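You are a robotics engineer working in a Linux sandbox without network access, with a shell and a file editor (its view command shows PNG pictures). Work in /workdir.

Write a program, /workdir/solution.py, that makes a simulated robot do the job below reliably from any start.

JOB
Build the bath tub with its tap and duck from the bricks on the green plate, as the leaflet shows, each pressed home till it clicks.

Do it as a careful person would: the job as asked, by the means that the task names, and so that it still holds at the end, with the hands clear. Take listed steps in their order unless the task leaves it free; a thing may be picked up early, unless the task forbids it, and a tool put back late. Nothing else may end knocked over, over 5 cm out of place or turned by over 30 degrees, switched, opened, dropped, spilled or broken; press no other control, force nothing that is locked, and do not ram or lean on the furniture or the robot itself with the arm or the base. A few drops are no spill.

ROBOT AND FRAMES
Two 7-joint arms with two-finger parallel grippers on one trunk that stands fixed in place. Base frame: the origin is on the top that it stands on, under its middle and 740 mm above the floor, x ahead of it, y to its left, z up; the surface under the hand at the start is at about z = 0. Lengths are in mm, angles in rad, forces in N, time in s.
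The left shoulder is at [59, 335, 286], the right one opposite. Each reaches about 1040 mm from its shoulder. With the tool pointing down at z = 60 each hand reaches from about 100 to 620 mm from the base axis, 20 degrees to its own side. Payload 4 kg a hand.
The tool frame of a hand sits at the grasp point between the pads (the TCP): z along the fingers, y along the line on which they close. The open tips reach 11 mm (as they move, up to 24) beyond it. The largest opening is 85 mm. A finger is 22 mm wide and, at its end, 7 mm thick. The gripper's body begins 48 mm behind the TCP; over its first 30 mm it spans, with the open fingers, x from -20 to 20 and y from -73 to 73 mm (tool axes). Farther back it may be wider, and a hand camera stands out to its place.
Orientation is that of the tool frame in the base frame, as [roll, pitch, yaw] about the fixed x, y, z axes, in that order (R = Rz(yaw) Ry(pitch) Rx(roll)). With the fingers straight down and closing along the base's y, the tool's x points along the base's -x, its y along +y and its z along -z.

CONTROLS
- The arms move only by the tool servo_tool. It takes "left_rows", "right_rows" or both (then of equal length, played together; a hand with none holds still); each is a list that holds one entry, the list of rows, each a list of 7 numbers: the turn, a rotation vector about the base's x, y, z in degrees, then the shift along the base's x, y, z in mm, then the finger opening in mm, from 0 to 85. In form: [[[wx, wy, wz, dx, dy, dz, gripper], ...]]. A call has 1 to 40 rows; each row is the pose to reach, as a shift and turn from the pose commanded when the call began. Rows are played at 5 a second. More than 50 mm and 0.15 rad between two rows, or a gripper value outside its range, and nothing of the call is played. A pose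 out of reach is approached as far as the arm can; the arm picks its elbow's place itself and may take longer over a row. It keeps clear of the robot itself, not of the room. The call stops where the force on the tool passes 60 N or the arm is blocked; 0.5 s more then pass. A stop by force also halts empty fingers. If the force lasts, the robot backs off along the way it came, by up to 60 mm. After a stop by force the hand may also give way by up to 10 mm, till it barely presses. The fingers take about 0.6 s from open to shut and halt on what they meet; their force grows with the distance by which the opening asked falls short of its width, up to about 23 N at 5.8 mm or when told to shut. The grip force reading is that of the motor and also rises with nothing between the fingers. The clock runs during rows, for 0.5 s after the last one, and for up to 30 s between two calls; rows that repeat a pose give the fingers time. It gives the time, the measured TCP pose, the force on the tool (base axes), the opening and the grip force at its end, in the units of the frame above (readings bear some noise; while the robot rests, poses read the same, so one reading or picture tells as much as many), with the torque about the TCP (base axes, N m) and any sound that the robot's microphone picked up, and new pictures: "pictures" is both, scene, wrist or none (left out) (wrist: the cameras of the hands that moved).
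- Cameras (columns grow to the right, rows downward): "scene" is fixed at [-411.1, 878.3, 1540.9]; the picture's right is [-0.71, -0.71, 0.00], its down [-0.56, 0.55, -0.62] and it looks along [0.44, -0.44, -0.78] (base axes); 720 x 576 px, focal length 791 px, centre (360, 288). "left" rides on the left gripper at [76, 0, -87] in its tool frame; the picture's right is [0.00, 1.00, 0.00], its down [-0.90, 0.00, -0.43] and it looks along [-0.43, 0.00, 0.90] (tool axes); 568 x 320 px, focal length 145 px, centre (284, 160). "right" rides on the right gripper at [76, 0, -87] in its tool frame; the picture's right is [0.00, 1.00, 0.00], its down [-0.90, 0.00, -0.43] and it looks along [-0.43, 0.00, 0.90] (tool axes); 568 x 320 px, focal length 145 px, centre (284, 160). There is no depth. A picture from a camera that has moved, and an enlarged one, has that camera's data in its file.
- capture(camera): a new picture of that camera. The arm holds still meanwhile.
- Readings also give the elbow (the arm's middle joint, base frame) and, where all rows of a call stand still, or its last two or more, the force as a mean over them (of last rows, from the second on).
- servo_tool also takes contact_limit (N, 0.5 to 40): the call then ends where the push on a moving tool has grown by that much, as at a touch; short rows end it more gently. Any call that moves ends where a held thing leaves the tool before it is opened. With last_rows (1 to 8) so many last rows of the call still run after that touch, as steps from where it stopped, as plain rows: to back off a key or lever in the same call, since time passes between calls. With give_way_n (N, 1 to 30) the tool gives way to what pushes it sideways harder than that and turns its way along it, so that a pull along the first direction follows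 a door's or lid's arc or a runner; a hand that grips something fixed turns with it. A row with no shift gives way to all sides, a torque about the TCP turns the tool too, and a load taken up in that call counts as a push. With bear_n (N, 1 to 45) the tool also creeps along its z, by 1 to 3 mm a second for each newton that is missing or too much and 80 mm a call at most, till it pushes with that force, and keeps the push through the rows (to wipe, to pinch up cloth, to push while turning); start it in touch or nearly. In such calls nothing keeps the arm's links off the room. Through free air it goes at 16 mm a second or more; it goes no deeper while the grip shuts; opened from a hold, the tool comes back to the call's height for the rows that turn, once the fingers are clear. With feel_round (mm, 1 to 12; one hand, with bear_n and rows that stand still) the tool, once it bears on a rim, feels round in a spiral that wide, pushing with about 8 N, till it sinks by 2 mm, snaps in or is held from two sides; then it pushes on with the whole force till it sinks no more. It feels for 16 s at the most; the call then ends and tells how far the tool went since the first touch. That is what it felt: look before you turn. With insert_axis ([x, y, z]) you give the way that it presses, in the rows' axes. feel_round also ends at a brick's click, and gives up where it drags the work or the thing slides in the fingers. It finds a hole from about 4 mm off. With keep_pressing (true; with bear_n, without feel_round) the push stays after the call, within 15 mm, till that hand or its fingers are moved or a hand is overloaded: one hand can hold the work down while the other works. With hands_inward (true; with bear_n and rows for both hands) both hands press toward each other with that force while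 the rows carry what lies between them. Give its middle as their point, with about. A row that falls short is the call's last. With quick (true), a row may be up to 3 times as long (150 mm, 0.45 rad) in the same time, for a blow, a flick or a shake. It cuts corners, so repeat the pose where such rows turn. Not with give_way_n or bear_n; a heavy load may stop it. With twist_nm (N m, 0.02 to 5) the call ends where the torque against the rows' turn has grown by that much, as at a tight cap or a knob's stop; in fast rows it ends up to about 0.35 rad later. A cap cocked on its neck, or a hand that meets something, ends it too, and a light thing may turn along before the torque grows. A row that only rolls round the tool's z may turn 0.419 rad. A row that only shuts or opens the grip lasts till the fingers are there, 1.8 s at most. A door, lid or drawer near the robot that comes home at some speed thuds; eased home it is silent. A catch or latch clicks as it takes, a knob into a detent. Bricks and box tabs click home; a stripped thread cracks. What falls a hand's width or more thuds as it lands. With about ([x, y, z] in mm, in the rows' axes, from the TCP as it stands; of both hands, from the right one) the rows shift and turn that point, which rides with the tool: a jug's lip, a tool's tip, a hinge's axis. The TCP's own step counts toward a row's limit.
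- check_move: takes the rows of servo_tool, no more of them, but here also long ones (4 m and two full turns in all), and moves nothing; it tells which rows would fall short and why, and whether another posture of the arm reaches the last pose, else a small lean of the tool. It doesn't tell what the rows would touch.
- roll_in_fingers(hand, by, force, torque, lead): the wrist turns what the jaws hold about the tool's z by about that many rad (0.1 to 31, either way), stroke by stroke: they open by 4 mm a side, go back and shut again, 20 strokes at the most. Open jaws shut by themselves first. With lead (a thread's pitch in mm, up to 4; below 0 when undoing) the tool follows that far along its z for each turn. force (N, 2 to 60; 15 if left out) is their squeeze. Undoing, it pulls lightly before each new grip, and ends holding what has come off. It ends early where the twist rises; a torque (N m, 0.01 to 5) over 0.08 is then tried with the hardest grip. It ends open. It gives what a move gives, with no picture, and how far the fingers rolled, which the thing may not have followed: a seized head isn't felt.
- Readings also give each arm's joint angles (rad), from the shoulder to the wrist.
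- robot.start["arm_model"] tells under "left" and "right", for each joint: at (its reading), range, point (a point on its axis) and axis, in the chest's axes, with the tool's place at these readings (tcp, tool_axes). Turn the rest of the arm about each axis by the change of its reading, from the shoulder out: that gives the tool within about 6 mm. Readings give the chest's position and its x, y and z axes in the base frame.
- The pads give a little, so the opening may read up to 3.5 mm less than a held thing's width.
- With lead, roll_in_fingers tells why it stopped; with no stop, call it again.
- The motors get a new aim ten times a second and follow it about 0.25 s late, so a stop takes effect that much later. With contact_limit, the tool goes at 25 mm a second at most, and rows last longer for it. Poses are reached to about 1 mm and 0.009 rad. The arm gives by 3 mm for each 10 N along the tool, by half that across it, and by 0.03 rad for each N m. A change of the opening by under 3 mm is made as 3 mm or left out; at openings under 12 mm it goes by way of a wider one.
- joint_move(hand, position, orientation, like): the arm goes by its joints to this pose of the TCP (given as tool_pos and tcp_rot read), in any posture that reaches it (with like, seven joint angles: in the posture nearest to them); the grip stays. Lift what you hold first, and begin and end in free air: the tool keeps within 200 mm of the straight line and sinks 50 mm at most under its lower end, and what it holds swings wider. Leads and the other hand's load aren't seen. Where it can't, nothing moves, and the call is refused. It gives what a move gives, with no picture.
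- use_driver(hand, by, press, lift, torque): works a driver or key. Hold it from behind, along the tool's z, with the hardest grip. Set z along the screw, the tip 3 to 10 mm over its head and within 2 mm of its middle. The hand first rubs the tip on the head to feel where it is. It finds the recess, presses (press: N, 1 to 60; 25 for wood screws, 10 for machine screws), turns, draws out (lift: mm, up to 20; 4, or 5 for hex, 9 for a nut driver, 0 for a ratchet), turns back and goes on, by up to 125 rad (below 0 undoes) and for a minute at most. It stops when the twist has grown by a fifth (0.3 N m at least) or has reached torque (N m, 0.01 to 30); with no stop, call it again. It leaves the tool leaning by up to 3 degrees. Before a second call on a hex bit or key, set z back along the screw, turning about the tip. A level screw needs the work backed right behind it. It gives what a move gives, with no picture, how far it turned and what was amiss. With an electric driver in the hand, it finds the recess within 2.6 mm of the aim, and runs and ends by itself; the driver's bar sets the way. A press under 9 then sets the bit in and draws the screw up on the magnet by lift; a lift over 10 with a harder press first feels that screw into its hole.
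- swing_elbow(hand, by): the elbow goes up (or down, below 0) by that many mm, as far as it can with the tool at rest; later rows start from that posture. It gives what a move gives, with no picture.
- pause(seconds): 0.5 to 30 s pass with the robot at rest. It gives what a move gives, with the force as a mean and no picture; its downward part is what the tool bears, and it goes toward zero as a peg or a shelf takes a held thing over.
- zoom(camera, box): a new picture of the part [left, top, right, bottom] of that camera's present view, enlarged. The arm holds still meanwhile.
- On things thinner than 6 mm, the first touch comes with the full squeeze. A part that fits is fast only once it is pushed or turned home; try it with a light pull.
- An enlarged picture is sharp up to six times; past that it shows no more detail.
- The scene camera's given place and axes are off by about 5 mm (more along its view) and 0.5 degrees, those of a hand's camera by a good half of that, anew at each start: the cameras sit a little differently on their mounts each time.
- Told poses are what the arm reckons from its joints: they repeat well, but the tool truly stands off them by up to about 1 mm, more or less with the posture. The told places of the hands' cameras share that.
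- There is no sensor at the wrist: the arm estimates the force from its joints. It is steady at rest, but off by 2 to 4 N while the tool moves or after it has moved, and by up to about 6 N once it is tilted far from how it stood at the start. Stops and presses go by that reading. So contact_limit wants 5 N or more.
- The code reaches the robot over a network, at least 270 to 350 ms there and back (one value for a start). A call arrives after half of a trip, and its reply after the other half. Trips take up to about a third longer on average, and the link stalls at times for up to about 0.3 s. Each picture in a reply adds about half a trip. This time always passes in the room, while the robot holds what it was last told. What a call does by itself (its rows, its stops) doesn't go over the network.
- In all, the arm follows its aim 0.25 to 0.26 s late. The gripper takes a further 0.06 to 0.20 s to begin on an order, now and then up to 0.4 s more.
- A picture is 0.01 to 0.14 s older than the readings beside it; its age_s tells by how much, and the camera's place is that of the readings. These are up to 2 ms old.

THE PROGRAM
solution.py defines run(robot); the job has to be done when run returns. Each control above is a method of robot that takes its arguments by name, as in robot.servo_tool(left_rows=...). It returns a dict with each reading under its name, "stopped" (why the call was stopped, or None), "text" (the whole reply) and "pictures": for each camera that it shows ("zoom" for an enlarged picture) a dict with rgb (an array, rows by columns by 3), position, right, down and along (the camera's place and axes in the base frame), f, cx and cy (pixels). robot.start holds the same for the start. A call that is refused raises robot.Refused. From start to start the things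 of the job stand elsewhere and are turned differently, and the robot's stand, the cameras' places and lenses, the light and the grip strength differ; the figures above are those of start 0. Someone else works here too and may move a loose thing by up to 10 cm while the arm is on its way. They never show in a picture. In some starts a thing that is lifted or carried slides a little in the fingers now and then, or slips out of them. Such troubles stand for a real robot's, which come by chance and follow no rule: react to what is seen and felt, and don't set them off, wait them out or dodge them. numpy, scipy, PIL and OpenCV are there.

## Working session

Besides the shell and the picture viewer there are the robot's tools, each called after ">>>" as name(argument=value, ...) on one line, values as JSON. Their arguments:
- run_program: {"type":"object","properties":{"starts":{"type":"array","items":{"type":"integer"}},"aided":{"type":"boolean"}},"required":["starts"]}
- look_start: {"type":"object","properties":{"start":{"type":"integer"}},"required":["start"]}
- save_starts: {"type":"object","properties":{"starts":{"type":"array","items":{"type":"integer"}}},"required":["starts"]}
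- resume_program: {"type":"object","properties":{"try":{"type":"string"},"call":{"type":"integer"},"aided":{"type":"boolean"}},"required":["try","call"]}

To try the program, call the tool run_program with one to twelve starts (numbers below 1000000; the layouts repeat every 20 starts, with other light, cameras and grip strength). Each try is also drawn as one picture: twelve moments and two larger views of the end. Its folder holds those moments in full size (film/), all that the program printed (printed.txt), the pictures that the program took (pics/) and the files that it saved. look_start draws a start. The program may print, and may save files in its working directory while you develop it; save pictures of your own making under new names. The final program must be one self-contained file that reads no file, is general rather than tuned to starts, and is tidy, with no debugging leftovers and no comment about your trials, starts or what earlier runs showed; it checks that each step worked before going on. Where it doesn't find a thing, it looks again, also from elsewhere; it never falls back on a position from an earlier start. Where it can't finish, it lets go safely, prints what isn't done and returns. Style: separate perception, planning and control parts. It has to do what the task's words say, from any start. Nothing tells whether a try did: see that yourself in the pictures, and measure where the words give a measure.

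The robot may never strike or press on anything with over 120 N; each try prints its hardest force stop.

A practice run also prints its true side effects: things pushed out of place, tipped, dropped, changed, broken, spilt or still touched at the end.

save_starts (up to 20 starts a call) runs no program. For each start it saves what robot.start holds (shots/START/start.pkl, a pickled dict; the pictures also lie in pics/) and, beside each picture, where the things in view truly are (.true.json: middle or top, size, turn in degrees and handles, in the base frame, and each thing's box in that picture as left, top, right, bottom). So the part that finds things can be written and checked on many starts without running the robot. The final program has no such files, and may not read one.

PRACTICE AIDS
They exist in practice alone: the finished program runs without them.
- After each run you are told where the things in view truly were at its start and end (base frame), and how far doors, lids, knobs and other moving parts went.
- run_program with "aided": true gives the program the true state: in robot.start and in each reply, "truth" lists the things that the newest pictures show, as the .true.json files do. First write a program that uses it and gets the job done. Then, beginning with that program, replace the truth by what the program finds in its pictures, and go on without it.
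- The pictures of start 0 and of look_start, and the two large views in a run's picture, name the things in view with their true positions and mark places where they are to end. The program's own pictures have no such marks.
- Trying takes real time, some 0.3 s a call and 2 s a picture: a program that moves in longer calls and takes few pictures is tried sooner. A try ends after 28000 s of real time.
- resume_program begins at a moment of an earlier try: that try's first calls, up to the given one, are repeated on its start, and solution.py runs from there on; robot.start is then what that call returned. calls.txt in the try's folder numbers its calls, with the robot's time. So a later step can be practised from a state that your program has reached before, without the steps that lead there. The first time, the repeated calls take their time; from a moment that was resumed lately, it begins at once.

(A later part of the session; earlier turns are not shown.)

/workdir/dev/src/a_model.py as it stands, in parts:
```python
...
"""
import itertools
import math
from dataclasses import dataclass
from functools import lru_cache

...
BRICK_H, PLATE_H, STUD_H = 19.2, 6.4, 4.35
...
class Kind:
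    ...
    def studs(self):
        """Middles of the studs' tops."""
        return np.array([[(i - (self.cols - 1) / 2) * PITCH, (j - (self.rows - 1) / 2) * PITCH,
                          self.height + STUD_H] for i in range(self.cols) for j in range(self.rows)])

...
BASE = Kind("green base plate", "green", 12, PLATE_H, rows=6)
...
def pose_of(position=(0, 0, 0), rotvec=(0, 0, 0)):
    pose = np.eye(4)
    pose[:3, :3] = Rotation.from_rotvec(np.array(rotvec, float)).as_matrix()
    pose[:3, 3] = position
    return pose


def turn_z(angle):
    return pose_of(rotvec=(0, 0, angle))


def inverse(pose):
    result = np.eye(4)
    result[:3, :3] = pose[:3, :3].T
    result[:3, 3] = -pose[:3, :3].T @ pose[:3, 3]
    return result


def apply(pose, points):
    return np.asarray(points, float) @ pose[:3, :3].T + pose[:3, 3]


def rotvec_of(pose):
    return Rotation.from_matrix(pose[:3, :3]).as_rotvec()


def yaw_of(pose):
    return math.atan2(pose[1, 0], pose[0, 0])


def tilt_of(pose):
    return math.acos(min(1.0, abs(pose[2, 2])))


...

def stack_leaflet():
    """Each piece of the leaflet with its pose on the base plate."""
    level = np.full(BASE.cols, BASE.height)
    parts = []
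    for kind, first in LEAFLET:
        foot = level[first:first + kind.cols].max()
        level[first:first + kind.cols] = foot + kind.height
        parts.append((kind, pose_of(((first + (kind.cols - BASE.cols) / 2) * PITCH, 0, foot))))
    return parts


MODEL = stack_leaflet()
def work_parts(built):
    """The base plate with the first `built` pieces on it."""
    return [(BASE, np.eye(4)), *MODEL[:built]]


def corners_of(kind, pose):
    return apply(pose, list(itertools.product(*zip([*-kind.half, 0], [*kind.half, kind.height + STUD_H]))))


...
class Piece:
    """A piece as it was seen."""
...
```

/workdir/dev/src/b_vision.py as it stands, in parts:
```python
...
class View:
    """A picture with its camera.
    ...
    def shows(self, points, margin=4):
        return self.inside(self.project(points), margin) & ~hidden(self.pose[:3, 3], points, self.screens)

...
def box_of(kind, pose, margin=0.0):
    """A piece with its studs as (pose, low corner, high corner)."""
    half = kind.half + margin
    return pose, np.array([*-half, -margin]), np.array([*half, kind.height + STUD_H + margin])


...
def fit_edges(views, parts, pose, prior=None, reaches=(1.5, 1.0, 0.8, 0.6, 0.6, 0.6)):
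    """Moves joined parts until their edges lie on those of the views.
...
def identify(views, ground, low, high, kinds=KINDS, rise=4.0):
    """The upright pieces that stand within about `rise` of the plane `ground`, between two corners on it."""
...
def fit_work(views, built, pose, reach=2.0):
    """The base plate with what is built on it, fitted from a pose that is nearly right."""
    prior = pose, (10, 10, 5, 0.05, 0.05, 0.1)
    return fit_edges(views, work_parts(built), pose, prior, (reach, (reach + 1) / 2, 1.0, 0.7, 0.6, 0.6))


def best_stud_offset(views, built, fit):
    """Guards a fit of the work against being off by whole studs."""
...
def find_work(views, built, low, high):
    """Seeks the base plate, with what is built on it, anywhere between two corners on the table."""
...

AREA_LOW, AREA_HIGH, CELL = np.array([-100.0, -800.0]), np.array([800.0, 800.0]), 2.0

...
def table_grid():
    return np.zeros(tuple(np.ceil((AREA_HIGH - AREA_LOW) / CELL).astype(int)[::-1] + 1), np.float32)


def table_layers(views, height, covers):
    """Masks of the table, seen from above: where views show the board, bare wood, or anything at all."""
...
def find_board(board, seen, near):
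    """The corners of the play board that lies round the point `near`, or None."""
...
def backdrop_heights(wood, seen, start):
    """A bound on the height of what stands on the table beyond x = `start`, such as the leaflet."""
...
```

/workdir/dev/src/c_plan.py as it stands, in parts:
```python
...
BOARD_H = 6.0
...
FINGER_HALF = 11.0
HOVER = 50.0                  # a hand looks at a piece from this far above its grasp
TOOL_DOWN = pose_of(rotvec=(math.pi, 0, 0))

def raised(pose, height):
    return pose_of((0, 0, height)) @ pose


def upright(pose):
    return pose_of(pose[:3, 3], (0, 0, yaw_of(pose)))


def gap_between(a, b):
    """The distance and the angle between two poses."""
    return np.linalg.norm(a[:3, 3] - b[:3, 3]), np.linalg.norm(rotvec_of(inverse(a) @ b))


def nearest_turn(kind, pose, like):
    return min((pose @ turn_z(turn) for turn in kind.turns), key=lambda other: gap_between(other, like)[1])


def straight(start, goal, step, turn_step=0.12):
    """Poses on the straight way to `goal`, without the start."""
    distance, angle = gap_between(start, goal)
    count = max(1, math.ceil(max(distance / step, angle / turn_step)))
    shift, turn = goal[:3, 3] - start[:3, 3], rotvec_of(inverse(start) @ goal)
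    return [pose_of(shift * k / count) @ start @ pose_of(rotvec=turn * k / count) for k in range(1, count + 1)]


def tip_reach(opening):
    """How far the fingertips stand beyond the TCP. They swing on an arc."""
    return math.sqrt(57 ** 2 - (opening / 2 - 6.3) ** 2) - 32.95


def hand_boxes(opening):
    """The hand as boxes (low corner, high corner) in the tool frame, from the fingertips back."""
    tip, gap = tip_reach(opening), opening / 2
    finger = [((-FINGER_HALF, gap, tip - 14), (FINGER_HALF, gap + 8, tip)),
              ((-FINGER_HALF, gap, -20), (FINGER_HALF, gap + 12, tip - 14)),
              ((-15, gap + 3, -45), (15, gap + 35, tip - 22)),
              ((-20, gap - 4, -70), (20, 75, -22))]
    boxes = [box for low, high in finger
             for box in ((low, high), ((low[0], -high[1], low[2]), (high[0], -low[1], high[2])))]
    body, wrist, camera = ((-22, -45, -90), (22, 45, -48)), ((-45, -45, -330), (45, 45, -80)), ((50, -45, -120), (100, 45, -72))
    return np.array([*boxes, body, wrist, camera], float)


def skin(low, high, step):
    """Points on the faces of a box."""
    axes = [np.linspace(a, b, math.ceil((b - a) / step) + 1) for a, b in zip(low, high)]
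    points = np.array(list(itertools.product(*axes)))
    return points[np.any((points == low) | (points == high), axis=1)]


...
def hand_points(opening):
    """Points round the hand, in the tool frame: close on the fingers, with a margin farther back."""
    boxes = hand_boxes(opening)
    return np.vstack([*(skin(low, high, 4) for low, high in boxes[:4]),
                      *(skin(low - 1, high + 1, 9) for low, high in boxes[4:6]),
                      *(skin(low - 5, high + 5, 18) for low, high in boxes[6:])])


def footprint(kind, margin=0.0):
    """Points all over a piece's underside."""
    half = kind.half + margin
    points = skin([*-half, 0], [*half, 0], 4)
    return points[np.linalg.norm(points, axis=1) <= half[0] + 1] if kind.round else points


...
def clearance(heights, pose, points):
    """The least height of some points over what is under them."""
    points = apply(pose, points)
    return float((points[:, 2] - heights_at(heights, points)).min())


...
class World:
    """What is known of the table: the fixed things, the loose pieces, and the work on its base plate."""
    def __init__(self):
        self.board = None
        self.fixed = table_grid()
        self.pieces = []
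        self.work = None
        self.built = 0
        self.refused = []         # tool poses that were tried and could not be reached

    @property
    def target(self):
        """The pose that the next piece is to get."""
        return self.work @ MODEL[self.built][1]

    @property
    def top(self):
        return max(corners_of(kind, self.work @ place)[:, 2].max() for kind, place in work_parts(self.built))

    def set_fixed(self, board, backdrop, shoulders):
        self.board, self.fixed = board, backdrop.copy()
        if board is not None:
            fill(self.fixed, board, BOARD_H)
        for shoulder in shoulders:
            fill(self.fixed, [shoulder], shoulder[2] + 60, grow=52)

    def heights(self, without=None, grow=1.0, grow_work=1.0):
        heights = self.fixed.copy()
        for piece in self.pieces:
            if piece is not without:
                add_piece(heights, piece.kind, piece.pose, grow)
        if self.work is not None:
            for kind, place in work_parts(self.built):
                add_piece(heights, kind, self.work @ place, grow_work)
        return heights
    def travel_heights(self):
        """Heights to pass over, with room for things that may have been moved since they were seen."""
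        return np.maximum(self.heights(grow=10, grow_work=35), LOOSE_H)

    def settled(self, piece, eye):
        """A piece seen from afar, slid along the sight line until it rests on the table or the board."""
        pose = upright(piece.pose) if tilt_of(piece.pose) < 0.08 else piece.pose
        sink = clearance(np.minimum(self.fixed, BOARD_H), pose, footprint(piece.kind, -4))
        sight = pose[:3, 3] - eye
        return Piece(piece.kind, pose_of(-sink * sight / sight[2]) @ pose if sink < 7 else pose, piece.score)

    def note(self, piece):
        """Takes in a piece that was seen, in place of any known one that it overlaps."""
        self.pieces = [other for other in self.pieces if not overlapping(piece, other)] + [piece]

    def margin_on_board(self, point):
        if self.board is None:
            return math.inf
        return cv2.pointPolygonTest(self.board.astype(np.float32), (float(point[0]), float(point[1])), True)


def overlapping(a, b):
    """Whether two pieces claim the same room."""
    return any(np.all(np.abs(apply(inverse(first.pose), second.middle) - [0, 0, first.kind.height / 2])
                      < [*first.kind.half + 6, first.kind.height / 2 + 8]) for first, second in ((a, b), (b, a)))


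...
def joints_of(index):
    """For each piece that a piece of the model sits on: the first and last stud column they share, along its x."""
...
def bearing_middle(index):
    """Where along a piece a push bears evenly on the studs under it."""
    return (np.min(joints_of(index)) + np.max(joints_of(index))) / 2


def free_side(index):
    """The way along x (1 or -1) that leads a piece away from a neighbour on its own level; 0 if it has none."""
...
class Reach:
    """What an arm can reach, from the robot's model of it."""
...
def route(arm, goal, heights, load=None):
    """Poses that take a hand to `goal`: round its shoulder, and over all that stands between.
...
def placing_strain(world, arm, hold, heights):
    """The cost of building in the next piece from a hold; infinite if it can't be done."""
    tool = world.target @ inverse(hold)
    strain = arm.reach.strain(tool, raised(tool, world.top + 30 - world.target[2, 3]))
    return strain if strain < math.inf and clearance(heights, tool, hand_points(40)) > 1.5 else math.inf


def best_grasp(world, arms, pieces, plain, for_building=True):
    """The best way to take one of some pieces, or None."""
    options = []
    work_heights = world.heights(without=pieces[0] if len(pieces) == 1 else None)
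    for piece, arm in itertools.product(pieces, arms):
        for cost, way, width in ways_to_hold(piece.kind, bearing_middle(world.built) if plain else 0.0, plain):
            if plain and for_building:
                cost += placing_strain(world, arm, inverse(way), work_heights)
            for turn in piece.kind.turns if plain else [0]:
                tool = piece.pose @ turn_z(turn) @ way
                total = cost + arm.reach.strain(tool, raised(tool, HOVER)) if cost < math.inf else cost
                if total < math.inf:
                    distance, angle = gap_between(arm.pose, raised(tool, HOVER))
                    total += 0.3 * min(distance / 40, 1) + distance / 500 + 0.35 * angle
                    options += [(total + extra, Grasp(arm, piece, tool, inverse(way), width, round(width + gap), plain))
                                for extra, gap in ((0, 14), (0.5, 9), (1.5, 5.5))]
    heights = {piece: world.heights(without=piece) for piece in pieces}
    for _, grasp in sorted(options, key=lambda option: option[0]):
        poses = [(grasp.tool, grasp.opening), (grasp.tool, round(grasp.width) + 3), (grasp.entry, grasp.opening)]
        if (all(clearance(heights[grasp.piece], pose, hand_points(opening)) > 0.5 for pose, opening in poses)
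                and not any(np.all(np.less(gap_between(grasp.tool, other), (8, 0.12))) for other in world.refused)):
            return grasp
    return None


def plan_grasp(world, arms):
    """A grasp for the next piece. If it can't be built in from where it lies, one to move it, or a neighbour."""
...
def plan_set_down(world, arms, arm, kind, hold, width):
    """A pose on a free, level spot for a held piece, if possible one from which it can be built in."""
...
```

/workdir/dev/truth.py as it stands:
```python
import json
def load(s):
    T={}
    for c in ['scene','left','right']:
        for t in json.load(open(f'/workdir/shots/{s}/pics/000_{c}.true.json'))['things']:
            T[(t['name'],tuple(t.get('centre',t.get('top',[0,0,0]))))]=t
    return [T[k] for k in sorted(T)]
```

```bash
cd /workdir; python - <<'E'
import re
p='dev/src/c_plan.py'; s=open(p).read()
old=s[s.index('def hand_boxes'):s.index('def skin')]
new='''def hand_boxes(opening):
    """The hand as boxes (low corner, high corner) in the tool frame, from the fingertips back."""
    tip, gap = tip_reach(opening), opening / 2
    finger = [((-FINGER_HALF, gap, tip - 14), (FINGER_HALF, gap + 8, tip)),
              ((-FINGER_HALF, gap, tip - 38), (FINGER_HALF, gap + 12, tip - 14)),
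              ((-14, gap + 3, tip - 38), (14, gap + 23, tip - 24)),
              ((-19, gap - 4, -48), (19, gap + 33, tip - 38))]
    boxes = [box for low, high in finger
             for box in ((low, high), ((low[0], -high[1], low[2]), (high[0], -low[1], high[2])))]
    body, wrist = ((-20, -73, -100), (20, 73, -48)), ((-45, -45, -330), (45, 45, -80))
    camera = ((50, -45, -120), (100, 45, -72))
    return np.array([*boxes, body, wrist, camera], float)


'''
s=s.replace(old,new)
s=s.replace('''                      *(skin(low - 1, high + 1, 9) for low, high in boxes[4:6]),
                      *(skin(low - 5, high + 5, 18) for low, high in boxes[6:])])''','''                      *(skin(low - 1, high + 1, 9) for low, high in boxes[4:8]),
                      *(skin(low - 5, high + 5, 18) for low, high in boxes[8:])])''')
s=s.replace('''    tool = world.target @ inverse(hold)
    strain = arm.reach.strain(tool, raised(tool, world.top + 30 - world.target[2, 3]))
    return strain if strain < math.inf and clearance(heights, tool, hand_points(40)) > 1.5 else math.inf
''','''    tool = world.target @ inverse(hold)
    strain = arm.reach.strain(tool, raised(tool, world.headroom))
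    if strain == math.inf or world.was_refused(tool) or clearance(heights, tool, hand_points(40)) < 1.5:
        return math.inf
    return strain
''')
s=s.replace('''        if (all(clearance(heights[grasp.piece], pose, hand_points(opening)) > 0.5 for pose, opening in poses)
                and not any(np.all(np.less(gap_between(grasp.tool, other), (8, 0.12))) for other in world.refused)):
''','''        if (all(clearance(heights[grasp.piece], pose, hand_points(opening)) > 0.5 for pose, opening in poses)
                and not world.was_refused(grasp.tool)):
''')
s=s.replace('''    @property
    def top(self):
        return max(corners_of(kind, self.work @ place)[:, 2].max() for kind, place in work_parts(self.built))
''','''    @property
    def headroom(self):
        """How far above its place the next piece is clear of all that is built."""
        top = max(place[2, 3] + kind.height for kind, place in work_parts(self.built)) + STUD_H
        return top + 20 - MODEL[self.built][1][2, 3]

    @property
    def missing(self):
        """The kinds that are still needed but not known to lie anywhere."""
        return Counter(kind for kind, _ in MODEL[self.built:]) - Counter(piece.kind for piece in self.pieces)

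    def was_refused(self, tool):
        return any(within(tool, other, 8, 0.12) for other in self.refused)

    def work_screens(self):
        return [box_of(kind, self.work @ place, 1.0) for kind, place in MODEL[:self.built]]
''')
s=s.replace('''def nearest_turn(''','''def within(a, b, distance, angle):
    return all(np.less(gap_between(a, b), (distance, angle)))


def nearest_turn(''')
s=s.replace('def best_grasp(world, arms, pieces, plain, for_building=True):','def best_grasp(world, arms, pieces, plain):').replace('if plain and for_building:','if plain:')
open(p,'w').write(s)
p='dev/src/a_model.py'; s=open(p).read()
s=s.replace('import math\n','import math\nfrom collections import Counter\n')
open(p,'w').write(s)

p='dev/src/b_vision.py'; s=open(p).read()
s=s.replace('''AREA_LOW, AREA_HIGH, CELL =''','''def track_work(views, built, last):
    """The pose of the work, sought first where it was and then all round. None if the views don't show it."""
    fit = fit_work(views, built, last, 3.0)
    fit = best_stud_offset(views, built, fit) if fit.good else find_work(views, built, last[:2, 3] - 220, last[:2, 3] + 220)
    if fit is None:
        return None
    fit, kept = fit_work(views, built, fit.pose, 1.0), nearest_turn(BASE, fit.pose, last)
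    if not within(kept, fit.pose, math.inf, 1.0):
        fit = max(fit, fit_work(views, built, kept, 1.0), key=lambda one: one.score + 0.03 * within(one.pose, kept, math.inf, 1.0))
    return fit.pose


def track_piece(views, kind, guess):
    """The pose of a piece that is expected near `guess`, or None."""
    parts, sigmas = [(kind, np.eye(4))], (5, 2, 5, 0.05, 0.15, 0.1)
    fit = fit_edges(views, parts, guess, (guess, sigmas), (2.5, 1.5, 1.0, 0.8, 0.6, 0.6))
    if fit.studs < 0.55:
        found = identify(views, guess, -kind.half - 30, kind.half + 30, [kind], rise=8.0)
        poses = [nearest_turn(kind, piece.pose, guess) for piece in found]
        fit = max([fit, *(fit_edges(views, parts, pose) for pose in poses if within(pose, guess, 30, 0.9))], key=lambda one: one.studs)
    return fit_edges(views, parts, fit.pose, (guess, sigmas), (0.6,) * 3).pose if fit.studs > 0.38 else None


def shown_whole(views, piece):
    """Whether the views show a piece's top with its surroundings, so that it can't be part of a longer one."""
    x, y = piece.kind.half + [8, -4]
    points = apply(piece.pose, [[i * x, j * y, piece.kind.height + STUD_H + 2] for i in (-1, 1) for j in (-1, 1)])
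    return np.any([view.shows(points, 2) for view in views], axis=0).all()


def solve_mount(sights, height):
    """A hand camera's true seat, from sights (told camera pose, base plate in the camera's frame).

    The plate lies level at a known height. Gives the seat, the plate's pose, and the largest misfit.
    """
    first = sights[0][0] @ sights[0][1]

    def poses(x):
        return pose_of(x[:3], x[3:6]), pose_of((x[6], x[7], height), (0, 0, x[8]))

    def misfit(x):
        mount, plate = poses(x)
        offs = [inverse(plate) @ told @ mount @ seen for told, seen in sights]
        return np.concatenate([*(off[:3, 3] for off in offs), *(130 * rotvec_of(off) for off in offs), x[:3] / 12, 40 * x[3:6]])

    result = least_squares(misfit, [0, 0, 0, 0, 0, 0, *first[:2, 3], yaw_of(first)], x_scale="jac")
    return *poses(result.x), np.abs(result.fun).max()


AREA_LOW, AREA_HIGH, CELL =''')
open(p,'w').write(s)

# move the small pose helpers to the model part
c=open('dev/src/c_plan.py').read(); a=open('dev/src/a_model.py').read()
helpers=c[c.index('def raised'):c.index('def straight')]
c=c.replace(helpers,'')
a=a.replace('def stack_leaflet',helpers+'def stack_leaflet')
open('dev/src/c_plan.py','w').write(c); open('dev/src/a_model.py','w').write(a)
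E
cat > dev/src/d_control.py <<'E'
# ======================================================================================
# Control
# ======================================================================================

class Setback(Exception):
    """A step did not work. The job takes stock and tries again."""


@dataclass
class Load:
    """The piece in a hand."""
    kind: Kind
    hold: np.ndarray      # its pose in the tool frame
    width: float


class Arm:
    """One arm with its gripper and its camera."""

    TILE = np.array([142, 80])                  # the part of the camera's picture that one enlargement takes
    NEAR_TILES = [(213, 72), (213, 144)]        # between and before the fingers
    FAR_TILES = [(left, top) for left in (146, 280) for top in (0, 72, 144)]

    def __init__(self, robot, side):
        self.robot, self.side = robot, side
        self.reach = Reach(robot.start, side)
        self.clicks = 0
        self.mount = np.eye(4)
        self.load = None
        self._read(robot.start)
        self.asked_opening = min(85.0, self.opening)

    def _read(self, reply):
        self.clicks += str(reply.get("heard", "")).count("click")
        if f"{self.side}_tool_pos" in reply:
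            turn = Rotation.from_euler("xyz", reply[f"{self.side}_tcp_rot"]).as_rotvec()
            self.pose = pose_of(reply[f"{self.side}_tool_pos"], turn)
            self.force = np.array(reply[f"{self.side}_ft_force"], float)
            self.opening = float(np.clip(reply[f"{self.side}_opening"], 0, 85))
            self.joints = reply[f"{self.side}_joint angles"]

    def _call(self, name, **arguments):
        try:
            reply = getattr(self.robot, name)(**arguments)
        except self.robot.Refused as refusal:
            raise Setback(f"the {self.side} arm refused a call: {refusal}") from refusal
        self._read(reply)
        return reply

    def _rows(self, rows, **options):
        """Plays rows of turn and shift. Tells whether they ran to their end."""
        rows = [[*map(float, row), float(self.asked_opening)] for row in rows]
        reply = self._call("servo_tool", **{f"{self.side}_rows": [rows]}, **options)
        if self.load and not self.holds(self.load.width):
            kind, self.load = self.load.kind, None
            raise Setback(f"the {kind.name} slipped out of the fingers")
        return not reply["stopped"]

    def holds(self, width):
        return -4.5 < self.opening - width < 3

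    def follow(self, poses, **options):
        """Moves through poses, one to a row. Tells whether the last was reached without a stop."""
        poses = [*poses, poses[-1]]
        while poses:
            turns = (rotvec_of(pose @ inverse(self.pose)) for pose in poses[:40])
            rows = [[*np.degrees(turn), *(pose[:3, 3] - self.pose[:3, 3])]
                    for pose, turn in zip(poses, itertools.takewhile(lambda turn: np.linalg.norm(turn) < 2.7, turns))]
            if not (self._rows(rows, **options) and within(self.pose, poses[len(rows) - 1], 7, 0.06)):
                return False
            poses = poses[len(rows):]
        return True

    def go(self, goal, step=15.0, **options):
        return self.follow(straight(self.pose, goal, step), **options)

    def go_exactly(self, goal, step=15.0, tolerance=0.25):
        """Moves to a pose in free air and takes out what the arm falls short by."""
        for _ in range(4):
            if not self.go(goal, step, contact_limit=12):
                return False
            if within(self.pose, goal, tolerance, tolerance / 80):
                break
        return True

    def rise(self, height):
        return self.go(raised(self.pose, height))

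    def grip(self, opening):
        self.asked_opening = opening
        self._rows([np.zeros(6)] * 2)

    def release(self, gap):
        width, self.load = self.load.width, None
        self.grip(min(85.0, width + gap))

    def press(self, limit, enough):
        """Pushes down in short steps until `enough(sink, push)` or the push reaches `limit`; then eases off."""
        start, idle, depth, push = self.pose[2, 3], self.force[2], 0.0, 0.0
        while push < limit - 1.5 and depth < limit:
            step = float(np.clip((limit - push) / 4, 2, 6))
            count = math.ceil(step / 1.2)
            ran = self._rows([[0, 0, 0, 0, 0, -step * min(k, count) / count] for k in range(1, count + 2)])
            if not ran:
                return
            depth, push = depth + step, self.force[2] - idle
            if enough(start - self.pose[2, 3], push):
                break
        spring = depth - (start - self.pose[2, 3])
        self._rows([[0, 0, 0, 0, 0, spring * share] for share in (0.4, 0.8, 1, 1)])

    def _view(self, picture):
        screens = [(self.pose, low - 1.5, high + 1.5) for low, high in hand_boxes(self.opening)[:-1]]
        return View(picture, self.mount, screens)

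    def look(self, tiles=NEAR_TILES):
        boxes = [[*corner, *map(int, corner + self.TILE)] for corner in tiles]
        return [self._view(self._call("zoom", camera=self.side, box=box)["pictures"]["zoom"]) for box in boxes]

    def look_wide(self):
        return self._view(self._call("capture", camera=self.side)["pictures"][self.side])


E
cat > dev/src/e_job.py <<'E'
# ======================================================================================
# The job
# ======================================================================================

READY = STUD_H + 1.5          # a held piece is lined up this far above its place
GRIP_PUSH, FINGER_PUSH = 24.0, 40.0
MOST_SETBACKS = 10            # for one piece


def hand_pose(x, y, z, yaw):
    return pose_of((x, y, z), (0, 0, yaw)) @ TOOL_DOWN


def screened(views, screens):
    """The same views with some more things in their way."""
    copies = [copy.copy(view) for view in views]
    for view in copies:
        view.screens = view.screens + screens
    return copies


def misfit_of(kind, pose, target):
    """How far a piece stands above its place at the most, and how far aside."""
    points = footprint(kind, -4)
    off = apply(inverse(target) @ pose, points) - points
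    return off[:, 2].max(), np.linalg.norm(off[:, :2], axis=1).max()


class Job:
    def __init__(self, robot):
        self.arms = [Arm(robot, side) for side in ("left", "right")]
        self.world = World()
        self.world.set_fixed(None, table_grid(), self.shoulders)
        self.calibrated = False
        self.clicks_before = 0

    @property
    def shoulders(self):
        return [arm.reach.shoulder for arm in self.arms]

    @property
    def clicks(self):
        """Clicks heard since the last piece went home."""
        return sum(arm.clicks for arm in self.arms) - self.clicks_before

    # ---- moving about

    def move(self, arm, goal):
        load = arm.load and apply(arm.load.hold, footprint(arm.load.kind))
        if not arm.follow(route(arm, goal, self.world.travel_heights(), load)):
            raise Setback(f"the {arm.side} arm did not get to its goal")

    def park(self, arm):
        side = np.sign(arm.reach.shoulder[1])
        goal = hand_pose(*arm.reach.shoulder[:2] + [190, side * 230], 330, side * 0.85)
        if not within(arm.pose, goal, 20, 0.2):
            self.move(arm, goal)

    def travel(self, arm, goal, opening=None):
        """Takes one hand to a goal, with the other out of its way."""
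        for other in self.arms:
            if other is not arm:
                self.park(other)
        if opening is not None:
            arm.asked_opening = opening
        self.move(arm, goal)

    # ---- taking stock

    def survey(self):
        """Photographs the whole table from above. Gives (wide view, enlarged views) for each hand."""
        shots = []
        for arm in sorted(self.arms, key=lambda arm: arm.pose[2, 3]):
            arm.asked_opening = 85.0
            self.move(arm, hand_pose(289, np.sign(arm.reach.shoulder[1]) * 270, 344, 0))
        for arm in self.arms:
            shots.append((arm.look_wide(), arm.look(Arm.FAR_TILES)))
        return shots

    def read_survey(self, shots):
        world = self.world
        fits = [fit for _, views in shots if (fit := find_work(views, world.built, AREA_LOW, AREA_HIGH))]
        if fits:
            pose = max(fits, key=lambda fit: fit.score * math.sqrt(fit.samples)).pose
            world.work = pose if world.work is None else nearest_turn(BASE, pose, world.work)
        if world.work is None:
            raise Setback("the base plate is not to be seen")
        found = [(piece, views[0]) for _, views in shots for piece in self.pieces_in(views, pose_of((0, 0, BOARD_H / 2)))]
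        covers = [corners_of(piece.kind, piece.pose) for piece, _ in found]
        covers += [corners_of(kind, world.work @ place) for kind, place in work_parts(world.built)]
        board, wood, seen = table_layers([wide for wide, _ in shots], BOARD_H, covers)
        corners = find_board(board, seen, world.work[:3, 3])
        far_edge = corners[:, 0].max() if corners is not None else max(cover[:, 0].max() for cover in covers)
        world.set_fixed(corners, backdrop_heights(wood, seen, far_edge + 12), self.shoulders)
        world.pieces = []
        for piece, view in sorted(found, key=lambda pair: pair[0].score):
            world.note(world.settled(piece, view.pose[:3, 3]))

    def pieces_in(self, views, ground, reach=900.0):
        """The loose pieces that some views show whole, on a plane and round its origin."""
        views = screened(views, self.world.work_screens())
        found = identify(views, ground, np.full(2, -reach), np.full(2, reach))
        return [piece for piece in found if shown_whole(views, piece)]

    def see_work(self, views):
        pose = track_work(views, self.world.built, self.world.work)
        if pose is None:
            raise Setback("the base plate is not where it was")
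        self.world.work = pose

    def calibrate(self, arm):
        """Finds how the camera truly sits on the hand, from three sights of the base plate and a touch on it."""
        world, sights = self.world, []
        middle = world.work[:3, 3]
        bearing = arm.reach.wrist(hand_pose(*middle, 0))[1]
        for roll in (-1.6, 1.6, 0):
            self.travel(arm, hand_pose(*middle[:2], 150, bearing + roll), 85.0)
            views = arm.look()
            self.see_work(views)
            sights.append((views[0].told, inverse(views[0].pose) @ world.work))
        spots = [hand_pose(*apply(world.work, [x, 0, BASE.height + STUD_H + tip_reach(0)]), bearing) for x in (0, 16, -16, 32, -32)]
        touch = min(spots, key=lambda spot: max(1.0, arm.reach.strain(spot)))
        arm.asked_opening = 0.0
        arm.go(raised(touch, 12), 25)
        touched = not arm.go(raised(touch, -10), 3, contact_limit=6)
        height = arm.pose[2, 3] - tip_reach(0) - STUD_H - BASE.height
        arm.rise(40)
        mount, plate, misfit = solve_mount(sights, height)
        if not touched or misfit > 2.5 or np.linalg.norm(mount[:3, 3]) > 12:
            raise Setback(f"the sights of the {arm.side} camera do not agree")
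        arm.mount, world.work = mount, plate

    def prepare(self):
        world, shots = self.world, self.survey()
        self.read_survey(shots)
        for arm, (wide, views) in zip(self.arms, shots):
            self.calibrate(arm)
            for view in (wide, *views):
                view.pose = view.told @ arm.mount
        work = world.work
        self.read_survey(shots)
        tap_end = min(place[0, 3] for _, place in MODEL)
        world.work = max((work @ turn_z(turn) for turn in BASE.turns),
                         key=lambda pose: world.margin_on_board(apply(pose, [tap_end, 0, 0])))
        self.calibrated = True

    def take_stock(self):
        """After a setback: empties the hands and finds everything anew."""
        for arm in self.arms:
            if arm.load:
                self.set_down(arm)
        self.read_survey(self.survey())

    # ---- taking a piece

    def approach(self):
        """Brings a hand over the next piece, until a look from there bears out the plan. Gives the grasp."""
        world, fresh = self.world, []
        for _ in range(7):
            grasp = plan_grasp(world, self.arms)
            if grasp is None:
                raise Setback(f"no {MODEL[world.built][0].name} is to be had")
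            if grasp.piece in fresh and within(grasp.arm.pose, grasp.hover, 14, 0.35):
                return grasp
            try:
                self.travel(grasp.arm, grasp.hover, max(46.0, grasp.opening))
            except Setback:
                world.refused.append(grasp.tool)
                raise
            fresh = self.pieces_in(grasp.arm.look(), upright(grasp.piece.pose), 150.0)
            world.pieces.remove(grasp.piece)
            for piece in fresh:
                piece.pose = upright(piece.pose) if tilt_of(piece.pose) < 0.03 else piece.pose
                world.note(piece)
            if not any(overlapping(piece, grasp.piece) or piece.kind is grasp.piece.kind for piece in fresh):
                raise Setback(f"the {grasp.piece.kind.name} is not where it was")
        raise Setback("the looks at a piece do not agree")

    def pick(self, grasp):
        arm, kind = grasp.arm, grasp.piece.kind
        arm.asked_opening = grasp.opening
        arrived = arm.go_exactly(grasp.entry, tolerance=0.8) and arm.go(grasp.tool, 5, contact_limit=8)
        if not within(arm.pose, grasp.tool, 2.5, 0.04):
            self.world.refused.append(grasp.tool)
            arm.go(grasp.entry)
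            raise Setback(f"the fingers did not get down to the {kind.name}")
        if not arrived:
            arm.rise(1.5)
        arm.grip(0.0)
        self.world.pieces.remove(grasp.piece)
        if not arm.holds(grasp.width):
            arm.grip(grasp.opening)
            arm.go(grasp.entry)
            raise Setback(f"the fingers did not get hold of the {kind.name}")
        arm.load = Load(kind, grasp.hold, grasp.width)
        arm.go(grasp.entry, 8)

    def see_load(self, arm, views):
        """Measures how the piece lies in the hand. Gives its pose."""
        load = arm.load
        pose = track_piece(views, load.kind, arm.pose @ load.hold)
        if pose is None:
            raise Setback(f"the {load.kind.name} is not to be seen in the hand")
        load.hold = inverse(arm.pose) @ pose
        return pose

    def set_down(self, arm):
        """Puts the held piece on a free spot."""
        world, load = self.world, arm.load
        spot = plan_set_down(world, self.arms, arm, load.kind, load.hold, load.width)
        if spot is None:
            raise Setback(f"there is no free spot for the {load.kind.name}")
        self.travel(arm, raised(spot @ inverse(load.hold), HOVER))
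        pose = track_piece(arm.look(), load.kind, arm.pose @ load.hold)
        if pose is not None:
            load.hold = inverse(arm.pose) @ pose
        tool = spot @ inverse(load.hold)
        arm.go(raised(tool, 8), contact_limit=8)
        arm.go(raised(tool, -8), 2, contact_limit=5)
        world.note(Piece(load.kind, upright(arm.pose @ load.hold)))
        arm.release(10)
        arm.rise(HOVER)

    # ---- building it in

    def sight(self, arm):
        """Measures the held piece and the work in the same pictures. Gives how far it is above and aside of its place."""
        views = arm.look()
        pose = self.see_load(arm, views)
        self.see_work(screened(views, [box_of(arm.load.kind, pose, 1.5)]))
        return misfit_of(arm.load.kind, pose, self.world.target)

    def can_build_in(self, arm):
        """Whether the piece still lies in the fingers so that it can be pressed home."""
        tool = inverse(arm.load.hold)
        tips = apply(tool, [0, 0, tip_reach(arm.load.width)])
        return (tilt_of(tool) < 0.2 and abs(tips[0] - bearing_middle(self.world.built)) < 9 and tips[2] > -1
                and placing_strain(self.world, arm, arm.load.hold, self.world.heights()) < math.inf)

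    def line_up(self, arm, offset):
        """Brings the held piece to just above its studs, `offset` aside. Tells whether it got there."""
        world, shy = self.world, free_side(self.world.built)
        for _ in range(7):
            high, _ = self.sight(arm)
            if not self.can_build_in(arm):
                return False
            goal = world.target @ pose_of((offset[0] + 0.1 * shy, offset[1], READY))
            above, aside = misfit_of(arm.load.kind, arm.pose @ arm.load.hold, goal)
            if aside < 0.3 and abs(above) < 1.0:
                return True
            tool = inverse(arm.load.hold)
            if aside > 12:
                self.travel(arm, raised(goal, world.headroom - READY) @ tool)
                continue
            beside = goal @ pose_of((1.5 * shy, 0, 0))
            if high > READY + 3:
                arm.go(raised(beside, above) @ tool)
                arm.go(beside @ tool, 6, contact_limit=8)
            if not arm.go_exactly(goal @ tool):
                arm.rise(8)
        return False

    def place(self, arm):
        """Presses the held piece onto its studs. Tells whether it sits on them."""
        world = self.world
        self.travel(arm, raised(world.target, world.headroom) @ inverse(arm.load.hold))
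        for offset in ((0, 0), (0, 0), (0.6, 0), (-0.6, 0), (0, 0.6), (0, -0.6)):
            if not self.line_up(arm, offset):
                break
            arm.press(GRIP_PUSH, lambda sink, push: self.clicks or (push > 14 and sink < READY - STUD_H + 0.6))
            if self.clicks or self.sight(arm)[0] < STUD_H - 0.8:
                arm.release(12)
                arm.rise(HOVER)
                return True
            arm.rise(4)
        arm.rise(world.headroom)
        return False

    def push_home(self, arm, spots):
        """Presses on the piece's studs with the shut fingertips."""
        kind, target = MODEL[self.world.built][0], self.world.target
        heading = nearest_turn(BASE, target, arm.pose @ TOOL_DOWN)
        arm.grip(0.0)
        for x in spots:
            clicks = self.clicks
            above = hand_pose(*apply(target, [x, 0, kind.height + 2 * STUD_H + 2 + tip_reach(0)]), yaw_of(heading))
            if arm.go_exactly(above, tolerance=0.8):
                arm.press(FINGER_PUSH, lambda sink, push: self.clicks > clicks)
            arm.go(raised(above, 4))

    def secure(self, arm):
        """Checks that the piece on the work is home, and presses it home if it is not."""
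        world = self.world
        kind, lookout = MODEL[world.built][0], arm.pose
        for attempt in range(3):
            views = arm.look()
            self.see_work(screened(views, [box_of(kind, world.target, 3.0)]))
            pose = track_piece(views, kind, world.target)
            if pose is None:
                raise Setback(f"the {kind.name} is not where it was put")
            high, aside = misfit_of(kind, pose, world.target)
            if high < 1.3 and aside < 1.3 and (self.clicks or attempt == 2):
                world.built, world.refused = world.built + 1, []
                self.clicks_before += self.clicks
                return
            if aside > 1.8 or attempt == 2:
                break
            self.push_home(arm, [np.mean(joint) for joint in joints_of(world.built)])
            arm.go(lookout)
            arm.grip(46.0)
        world.note(Piece(kind, pose))

    def advance(self):
        """One step: builds in the next piece, or moves a piece to where it can be taken better."""
        grasp = self.approach()
        self.pick(grasp)
        if grasp.direct and self.place(grasp.arm):
            self.secure(grasp.arm)
        else:
            self.set_down(grasp.arm)

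    def build(self):
        """Works through the leaflet. Gives the setback that it could not get past, or None."""
        tries, setback = Counter(), None
        while self.world.built < len(MODEL):
            tries[self.world.built] += 1
            if tries[self.world.built] > MOST_SETBACKS:
                return setback or Setback("it would not go home")
            try:
                if not self.calibrated:
                    self.prepare()
                elif setback:
                    self.take_stock()
                setback = None
                self.advance()
            except Setback as trouble:
                setback = trouble
        return None

    def clear_hands(self):
        for arm in self.arms:
            try:
                if arm.load:
                    self.set_down(arm)
                self.park(arm)
            except Setback as trouble:
                print(f"The {arm.side} hand could not be cleared away: {trouble}.")


def run(robot):
    job = Job(robot)
    setback = job.build()
    job.clear_hands()
    if setback:
        left = ", ".join(kind.name for kind, _ in MODEL[job.world.built:])
        print(f"Not done ({setback}). Still to be built in: {left}.")
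    else:
        print("The bath tub is built.")
E
sed -i 's/^import itertools/import copy\nimport itertools/' dev/src/a_model.py
cat > dev/debug.py <<'E'


# ---------------------------------------------------------------- dev logging (not in the final file)
import functools, time, traceback, pickle
np.set_printoptions(precision=2, suppress=True, linewidth=220)
_LOG = open("log.txt", "w"); _S = dict(n=0, clock=0, pics=0, truth=None, job=None)
def _log(*a): print(f"[{_S['n']} {_S['clock']:.0f}s]", *a, file=_LOG, flush=True)
def _p(pose): return f"{np.round(pose[:3,3],1).tolist()} yaw{math.degrees(yaw_of(pose)):.1f} t{math.degrees(tilt_of(pose)):.1f}"
def _d(a, b):
    o = inverse(b) @ a
    return f"{np.round(o[:3,3],2).tolist()} r{np.round(np.degrees(rotvec_of(o)),2).tolist()}"
def _wrap(owner, name, before=None, after=None):
    get = (lambda: owner[name]) if isinstance(owner, dict) else (lambda: getattr(owner, name))
    f = get()
    @functools.wraps(f)
    def g(*a, **k):
        if before: before(*a, **k)
        try: r = f(*a, **k)
        except Setback as e:
            if not getattr(e, "logged", 0): e.logged = 1; _log("SETBACK in", name, ":", e)
            raise
        if after: after(r, *a, **k)
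        return r
    owner.__setitem__(name, g) if isinstance(owner, dict) else setattr(owner, name, g)
def _after_call(r, arm, name, **k):
    _S["n"] += 1; _S["clock"] = r.get("clock", _S["clock"])
    if r.get("truth"): _S["truth"] = r["truth"]
    if name == "servo_tool":
        rows = k[arm.side + "_rows"][0]
        _log(f"  . {arm.side[0]} {len(rows)}r {np.round(rows[-1][3:6],1).tolist()} -> {_p(arm.pose)} F{arm.force} o{arm.opening:.1f} g{r.get(arm.side+'_grasp_force')}",
             r.get("stopped") or "", r.get("heard") or "", (np.round(arm.joints, 1).tolist() if len(rows) > 12 else ""))
    elif name == "zoom":
        pic = r["pictures"]["zoom"]; _S["last"] = pic
        if k["box"][1] == 144 and k["box"][0] == 213:
            _log("  . zoom", "readings" if arm.side + "_tool_pos" in r else "no readings", "cam in tool", apply(inverse(arm.pose), pic["position"]), r.get("heard") or "")
_wrap(Arm, "_call", after=_after_call)
def _fit(r, views, parts, pose, prior=None, reaches=None): _S["fit"] = r
_wrap(globals(), "fit_edges", after=_fit)
_wrap(globals(), "track_work", after=lambda r, v, b, last: _log("  work", None if r is None else (_p(r) + " moved " + _d(r, last)), f"{_S['fit'].studs:.2f}/{_S['fit'].outline:.2f} n{_S['fit'].samples}"))
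_wrap(globals(), "track_piece", after=lambda r, v, kind, guess: _log("  piece", None if r is None else _d(r, guess), f"{_S['fit'].studs:.2f}/{_S['fit'].outline:.2f} n{_S['fit'].samples} w{_S['fit'].widen}"))
_wrap(globals(), "solve_mount", after=lambda r, s, h: _log("MOUNT", _d(r[0], np.eye(4)), "plate", _p(r[1]), f"misfit {r[2]:.2f}"))
_wrap(globals(), "plan_grasp", after=lambda g, *a: _log("plan", g and f"{g.arm.side} {g.piece.kind.name} at {_p(g.piece.pose)} s{g.piece.score:.2f} direct={g.direct} open{g.opening} tool {_p(g.tool)}"))
_wrap(globals(), "plan_set_down", after=lambda p, *a: _log("set down at", p is not None and _p(p)))
def _survey(r, job, shots):
    w = job.world
    _log("SURVEY work", _p(w.work), "board", None if w.board is None else w.board.round().tolist(), "missing", [k.name for k in w.missing])
    for p in w.pieces: _log("     ", p.kind.name, _p(p.pose), f"{p.score:.2f}")
_wrap(Job, "read_survey", after=_survey)
_wrap(Job, "sight", after=lambda r, job, arm: _log("  sight: piece in target", _d(arm.pose @ arm.load.hold, job.world.target), "tips in piece", apply(inverse(arm.load.hold), [0, 0, tip_reach(arm.load.width)])))
_wrap(Job, "advance", before=lambda job: _log(f"===== {job.world.built} {MODEL[job.world.built][0].name}"))
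_wrap(Job, "secure", before=lambda job, *a: _log("secure; clicks", job.clicks), after=lambda r, job, *a: _log("built", job.world.built))
_wrap(Arm, "press", before=lambda arm, limit, e: _log("press", limit))
for _n in ("prepare", "take_stock", "pick", "place", "set_down", "push_home", "approach", "calibrate"):
    _wrap(Job, _n, before=functools.partial(lambda n, *a, **k: _log(n), _n))
_run = run
def run(robot):
    t = time.time()
    try: _run(robot)
    except Exception: _log(traceback.format_exc()); raise
    _log("END real", round(time.time() - t), "cpu", round(time.process_time()))
E
cat > dev/make.sh <<'E'
#!/bin/bash
# make.sh [final] : joins the sources into solution.py (with dev logging unless "final")
cd /workdir
cat dev/src/*.py > /tmp/sol.py
if [ "$1" != final ]; then cat dev/debug.py >> /tmp/sol.py; [ -n "$1" ] && cat "$1" >> /tmp/sol.py; fi
python -m py_compile /tmp/sol.py && cp /tmp/sol.py solution.py && wc -l solution.py
E
chmod +x dev/make.sh
cat > /tmp/stop3.py <<'E'
_adv = Job.advance
def _a(job):
    if job.world.built >= 3: raise SystemExit
    _adv(job)
Job.advance = _a
MOST_SETBACKS = 3
E
dev/make.sh /tmp/stop3.py; python /tmp/t_plan.py | cut -c1-150 | head -3
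```

```text
1646 solution.py
0 2.1s L R R R L R R [L lean17 light blue 2x4 plate [484, 364]->[390, 220]] L R L R L L R
1 1.7s L L R L R R L R L R [L lean34 grey 2x3 plate [172, 437]->[350, 240]] L L L R
2 2.1s L R R R L L L L R L [R62 lean0 grey 2x3 plate [169, 277]->[330, 220]] L L L R
```

>>> run_program(starts=[0], aided=true)

```text
start 0: the program ran to its end; ended at 551 s after 391 calls; force stops 0; side effects: none; picture: runs/009_start0/film.png
truly, at the start (base frame, mm): green base plate middle [343.0, 77.0, 11.0], turned 111.0 degrees; pink round brick middle [352.0, 457.0, 12.0], turned -102.0 degrees; pink round brick middle [281.0, -112.0, 18.0], turned 137.0 degrees; white two-by-eight brick middle [415.0, -252.0, 18.0], turned 127.0 degrees; white two-by-four brick middle [319.0, 245.0, 18.0], turned 92.0 degrees; white two-by-two brick middle [429.0, 218.0, 18.0], turned 70.0 degrees; white two-by-four brick middle [318.0, -328.0, 18.0], turned -5.0 degrees; light blue two-by-four building plate middle [318.0, -186.0, 11.0], turned 91.0 degrees; light blue two-by-four building plate middle [484.0, 364.0, 11.0], turned -73.0 degrees; grey round brick middle [186.0, 173.0, 12.0], turned 88.0 degrees; grey round brick middle [262.0, -246.0, 18.0], turned 30.0 degrees; grey two-by-three building plate middle [236.0, 314.0, 11.0], turned 92.0 degrees; yellow two-by-three brick middle [409.0, 322.0, 18.0], turned 128.0 degrees; orange two-by-three building plate middle [202.0, -199.0, 8.0], turned 112.0 degrees; yellow two-by-two brick middle [185.0, 239.0, 12.0], turned 12.0 degrees; brick tub leaflet middle [626.0, 305.0, 133.0], turned -91.0 degrees
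truly, at the end (base frame, mm): green base plate middle [343.0, 77.0, 11.0], turned 111.0 degrees; pink round brick middle [326.0, 122.0, 24.0], turned 111.0 degrees; pink round brick middle [361.0, 32.0, 24.0], turned 111.0 degrees; white two-by-eight brick middle [344.0, 77.0, 43.0], turned -69.0 degrees; white two-by-four brick middle [319.0, 245.0, 18.0], turned 92.0 degrees; white two-by-two brick middle [429.0, 218.0, 18.0], turned 70.0 degrees; white two-by-four brick middle [318.0, -328.0, 18.0], turned -5.0 degrees; light blue two-by-four building plate middle [318.0, -186.0, 11.0], turned 91.0 degrees; light blue two-by-four building plate middle [484.0, 364.0, 11.0], turned -73.0 degrees; grey round brick middle [186.0, 173.0, 12.0], turned 88.0 degrees; grey round brick middle [262.0, -246.0, 18.0], turned 30.0 degrees; grey two-by-three building plate middle [236.0, 314.0, 11.0], turned 92.0 degrees; yellow two-by-three brick middle [409.0, 322.0, 18.0], turned 128.0 degrees; orange two-by-three building plate middle [202.0, -199.0, 8.0], turned 112.0 degrees; yellow two-by-two brick middle [185.0, 239.0, 12.0], turned 12.0 degrees; play board middle [360.0, 0.0, 3.0], turned -90.0 degrees
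```

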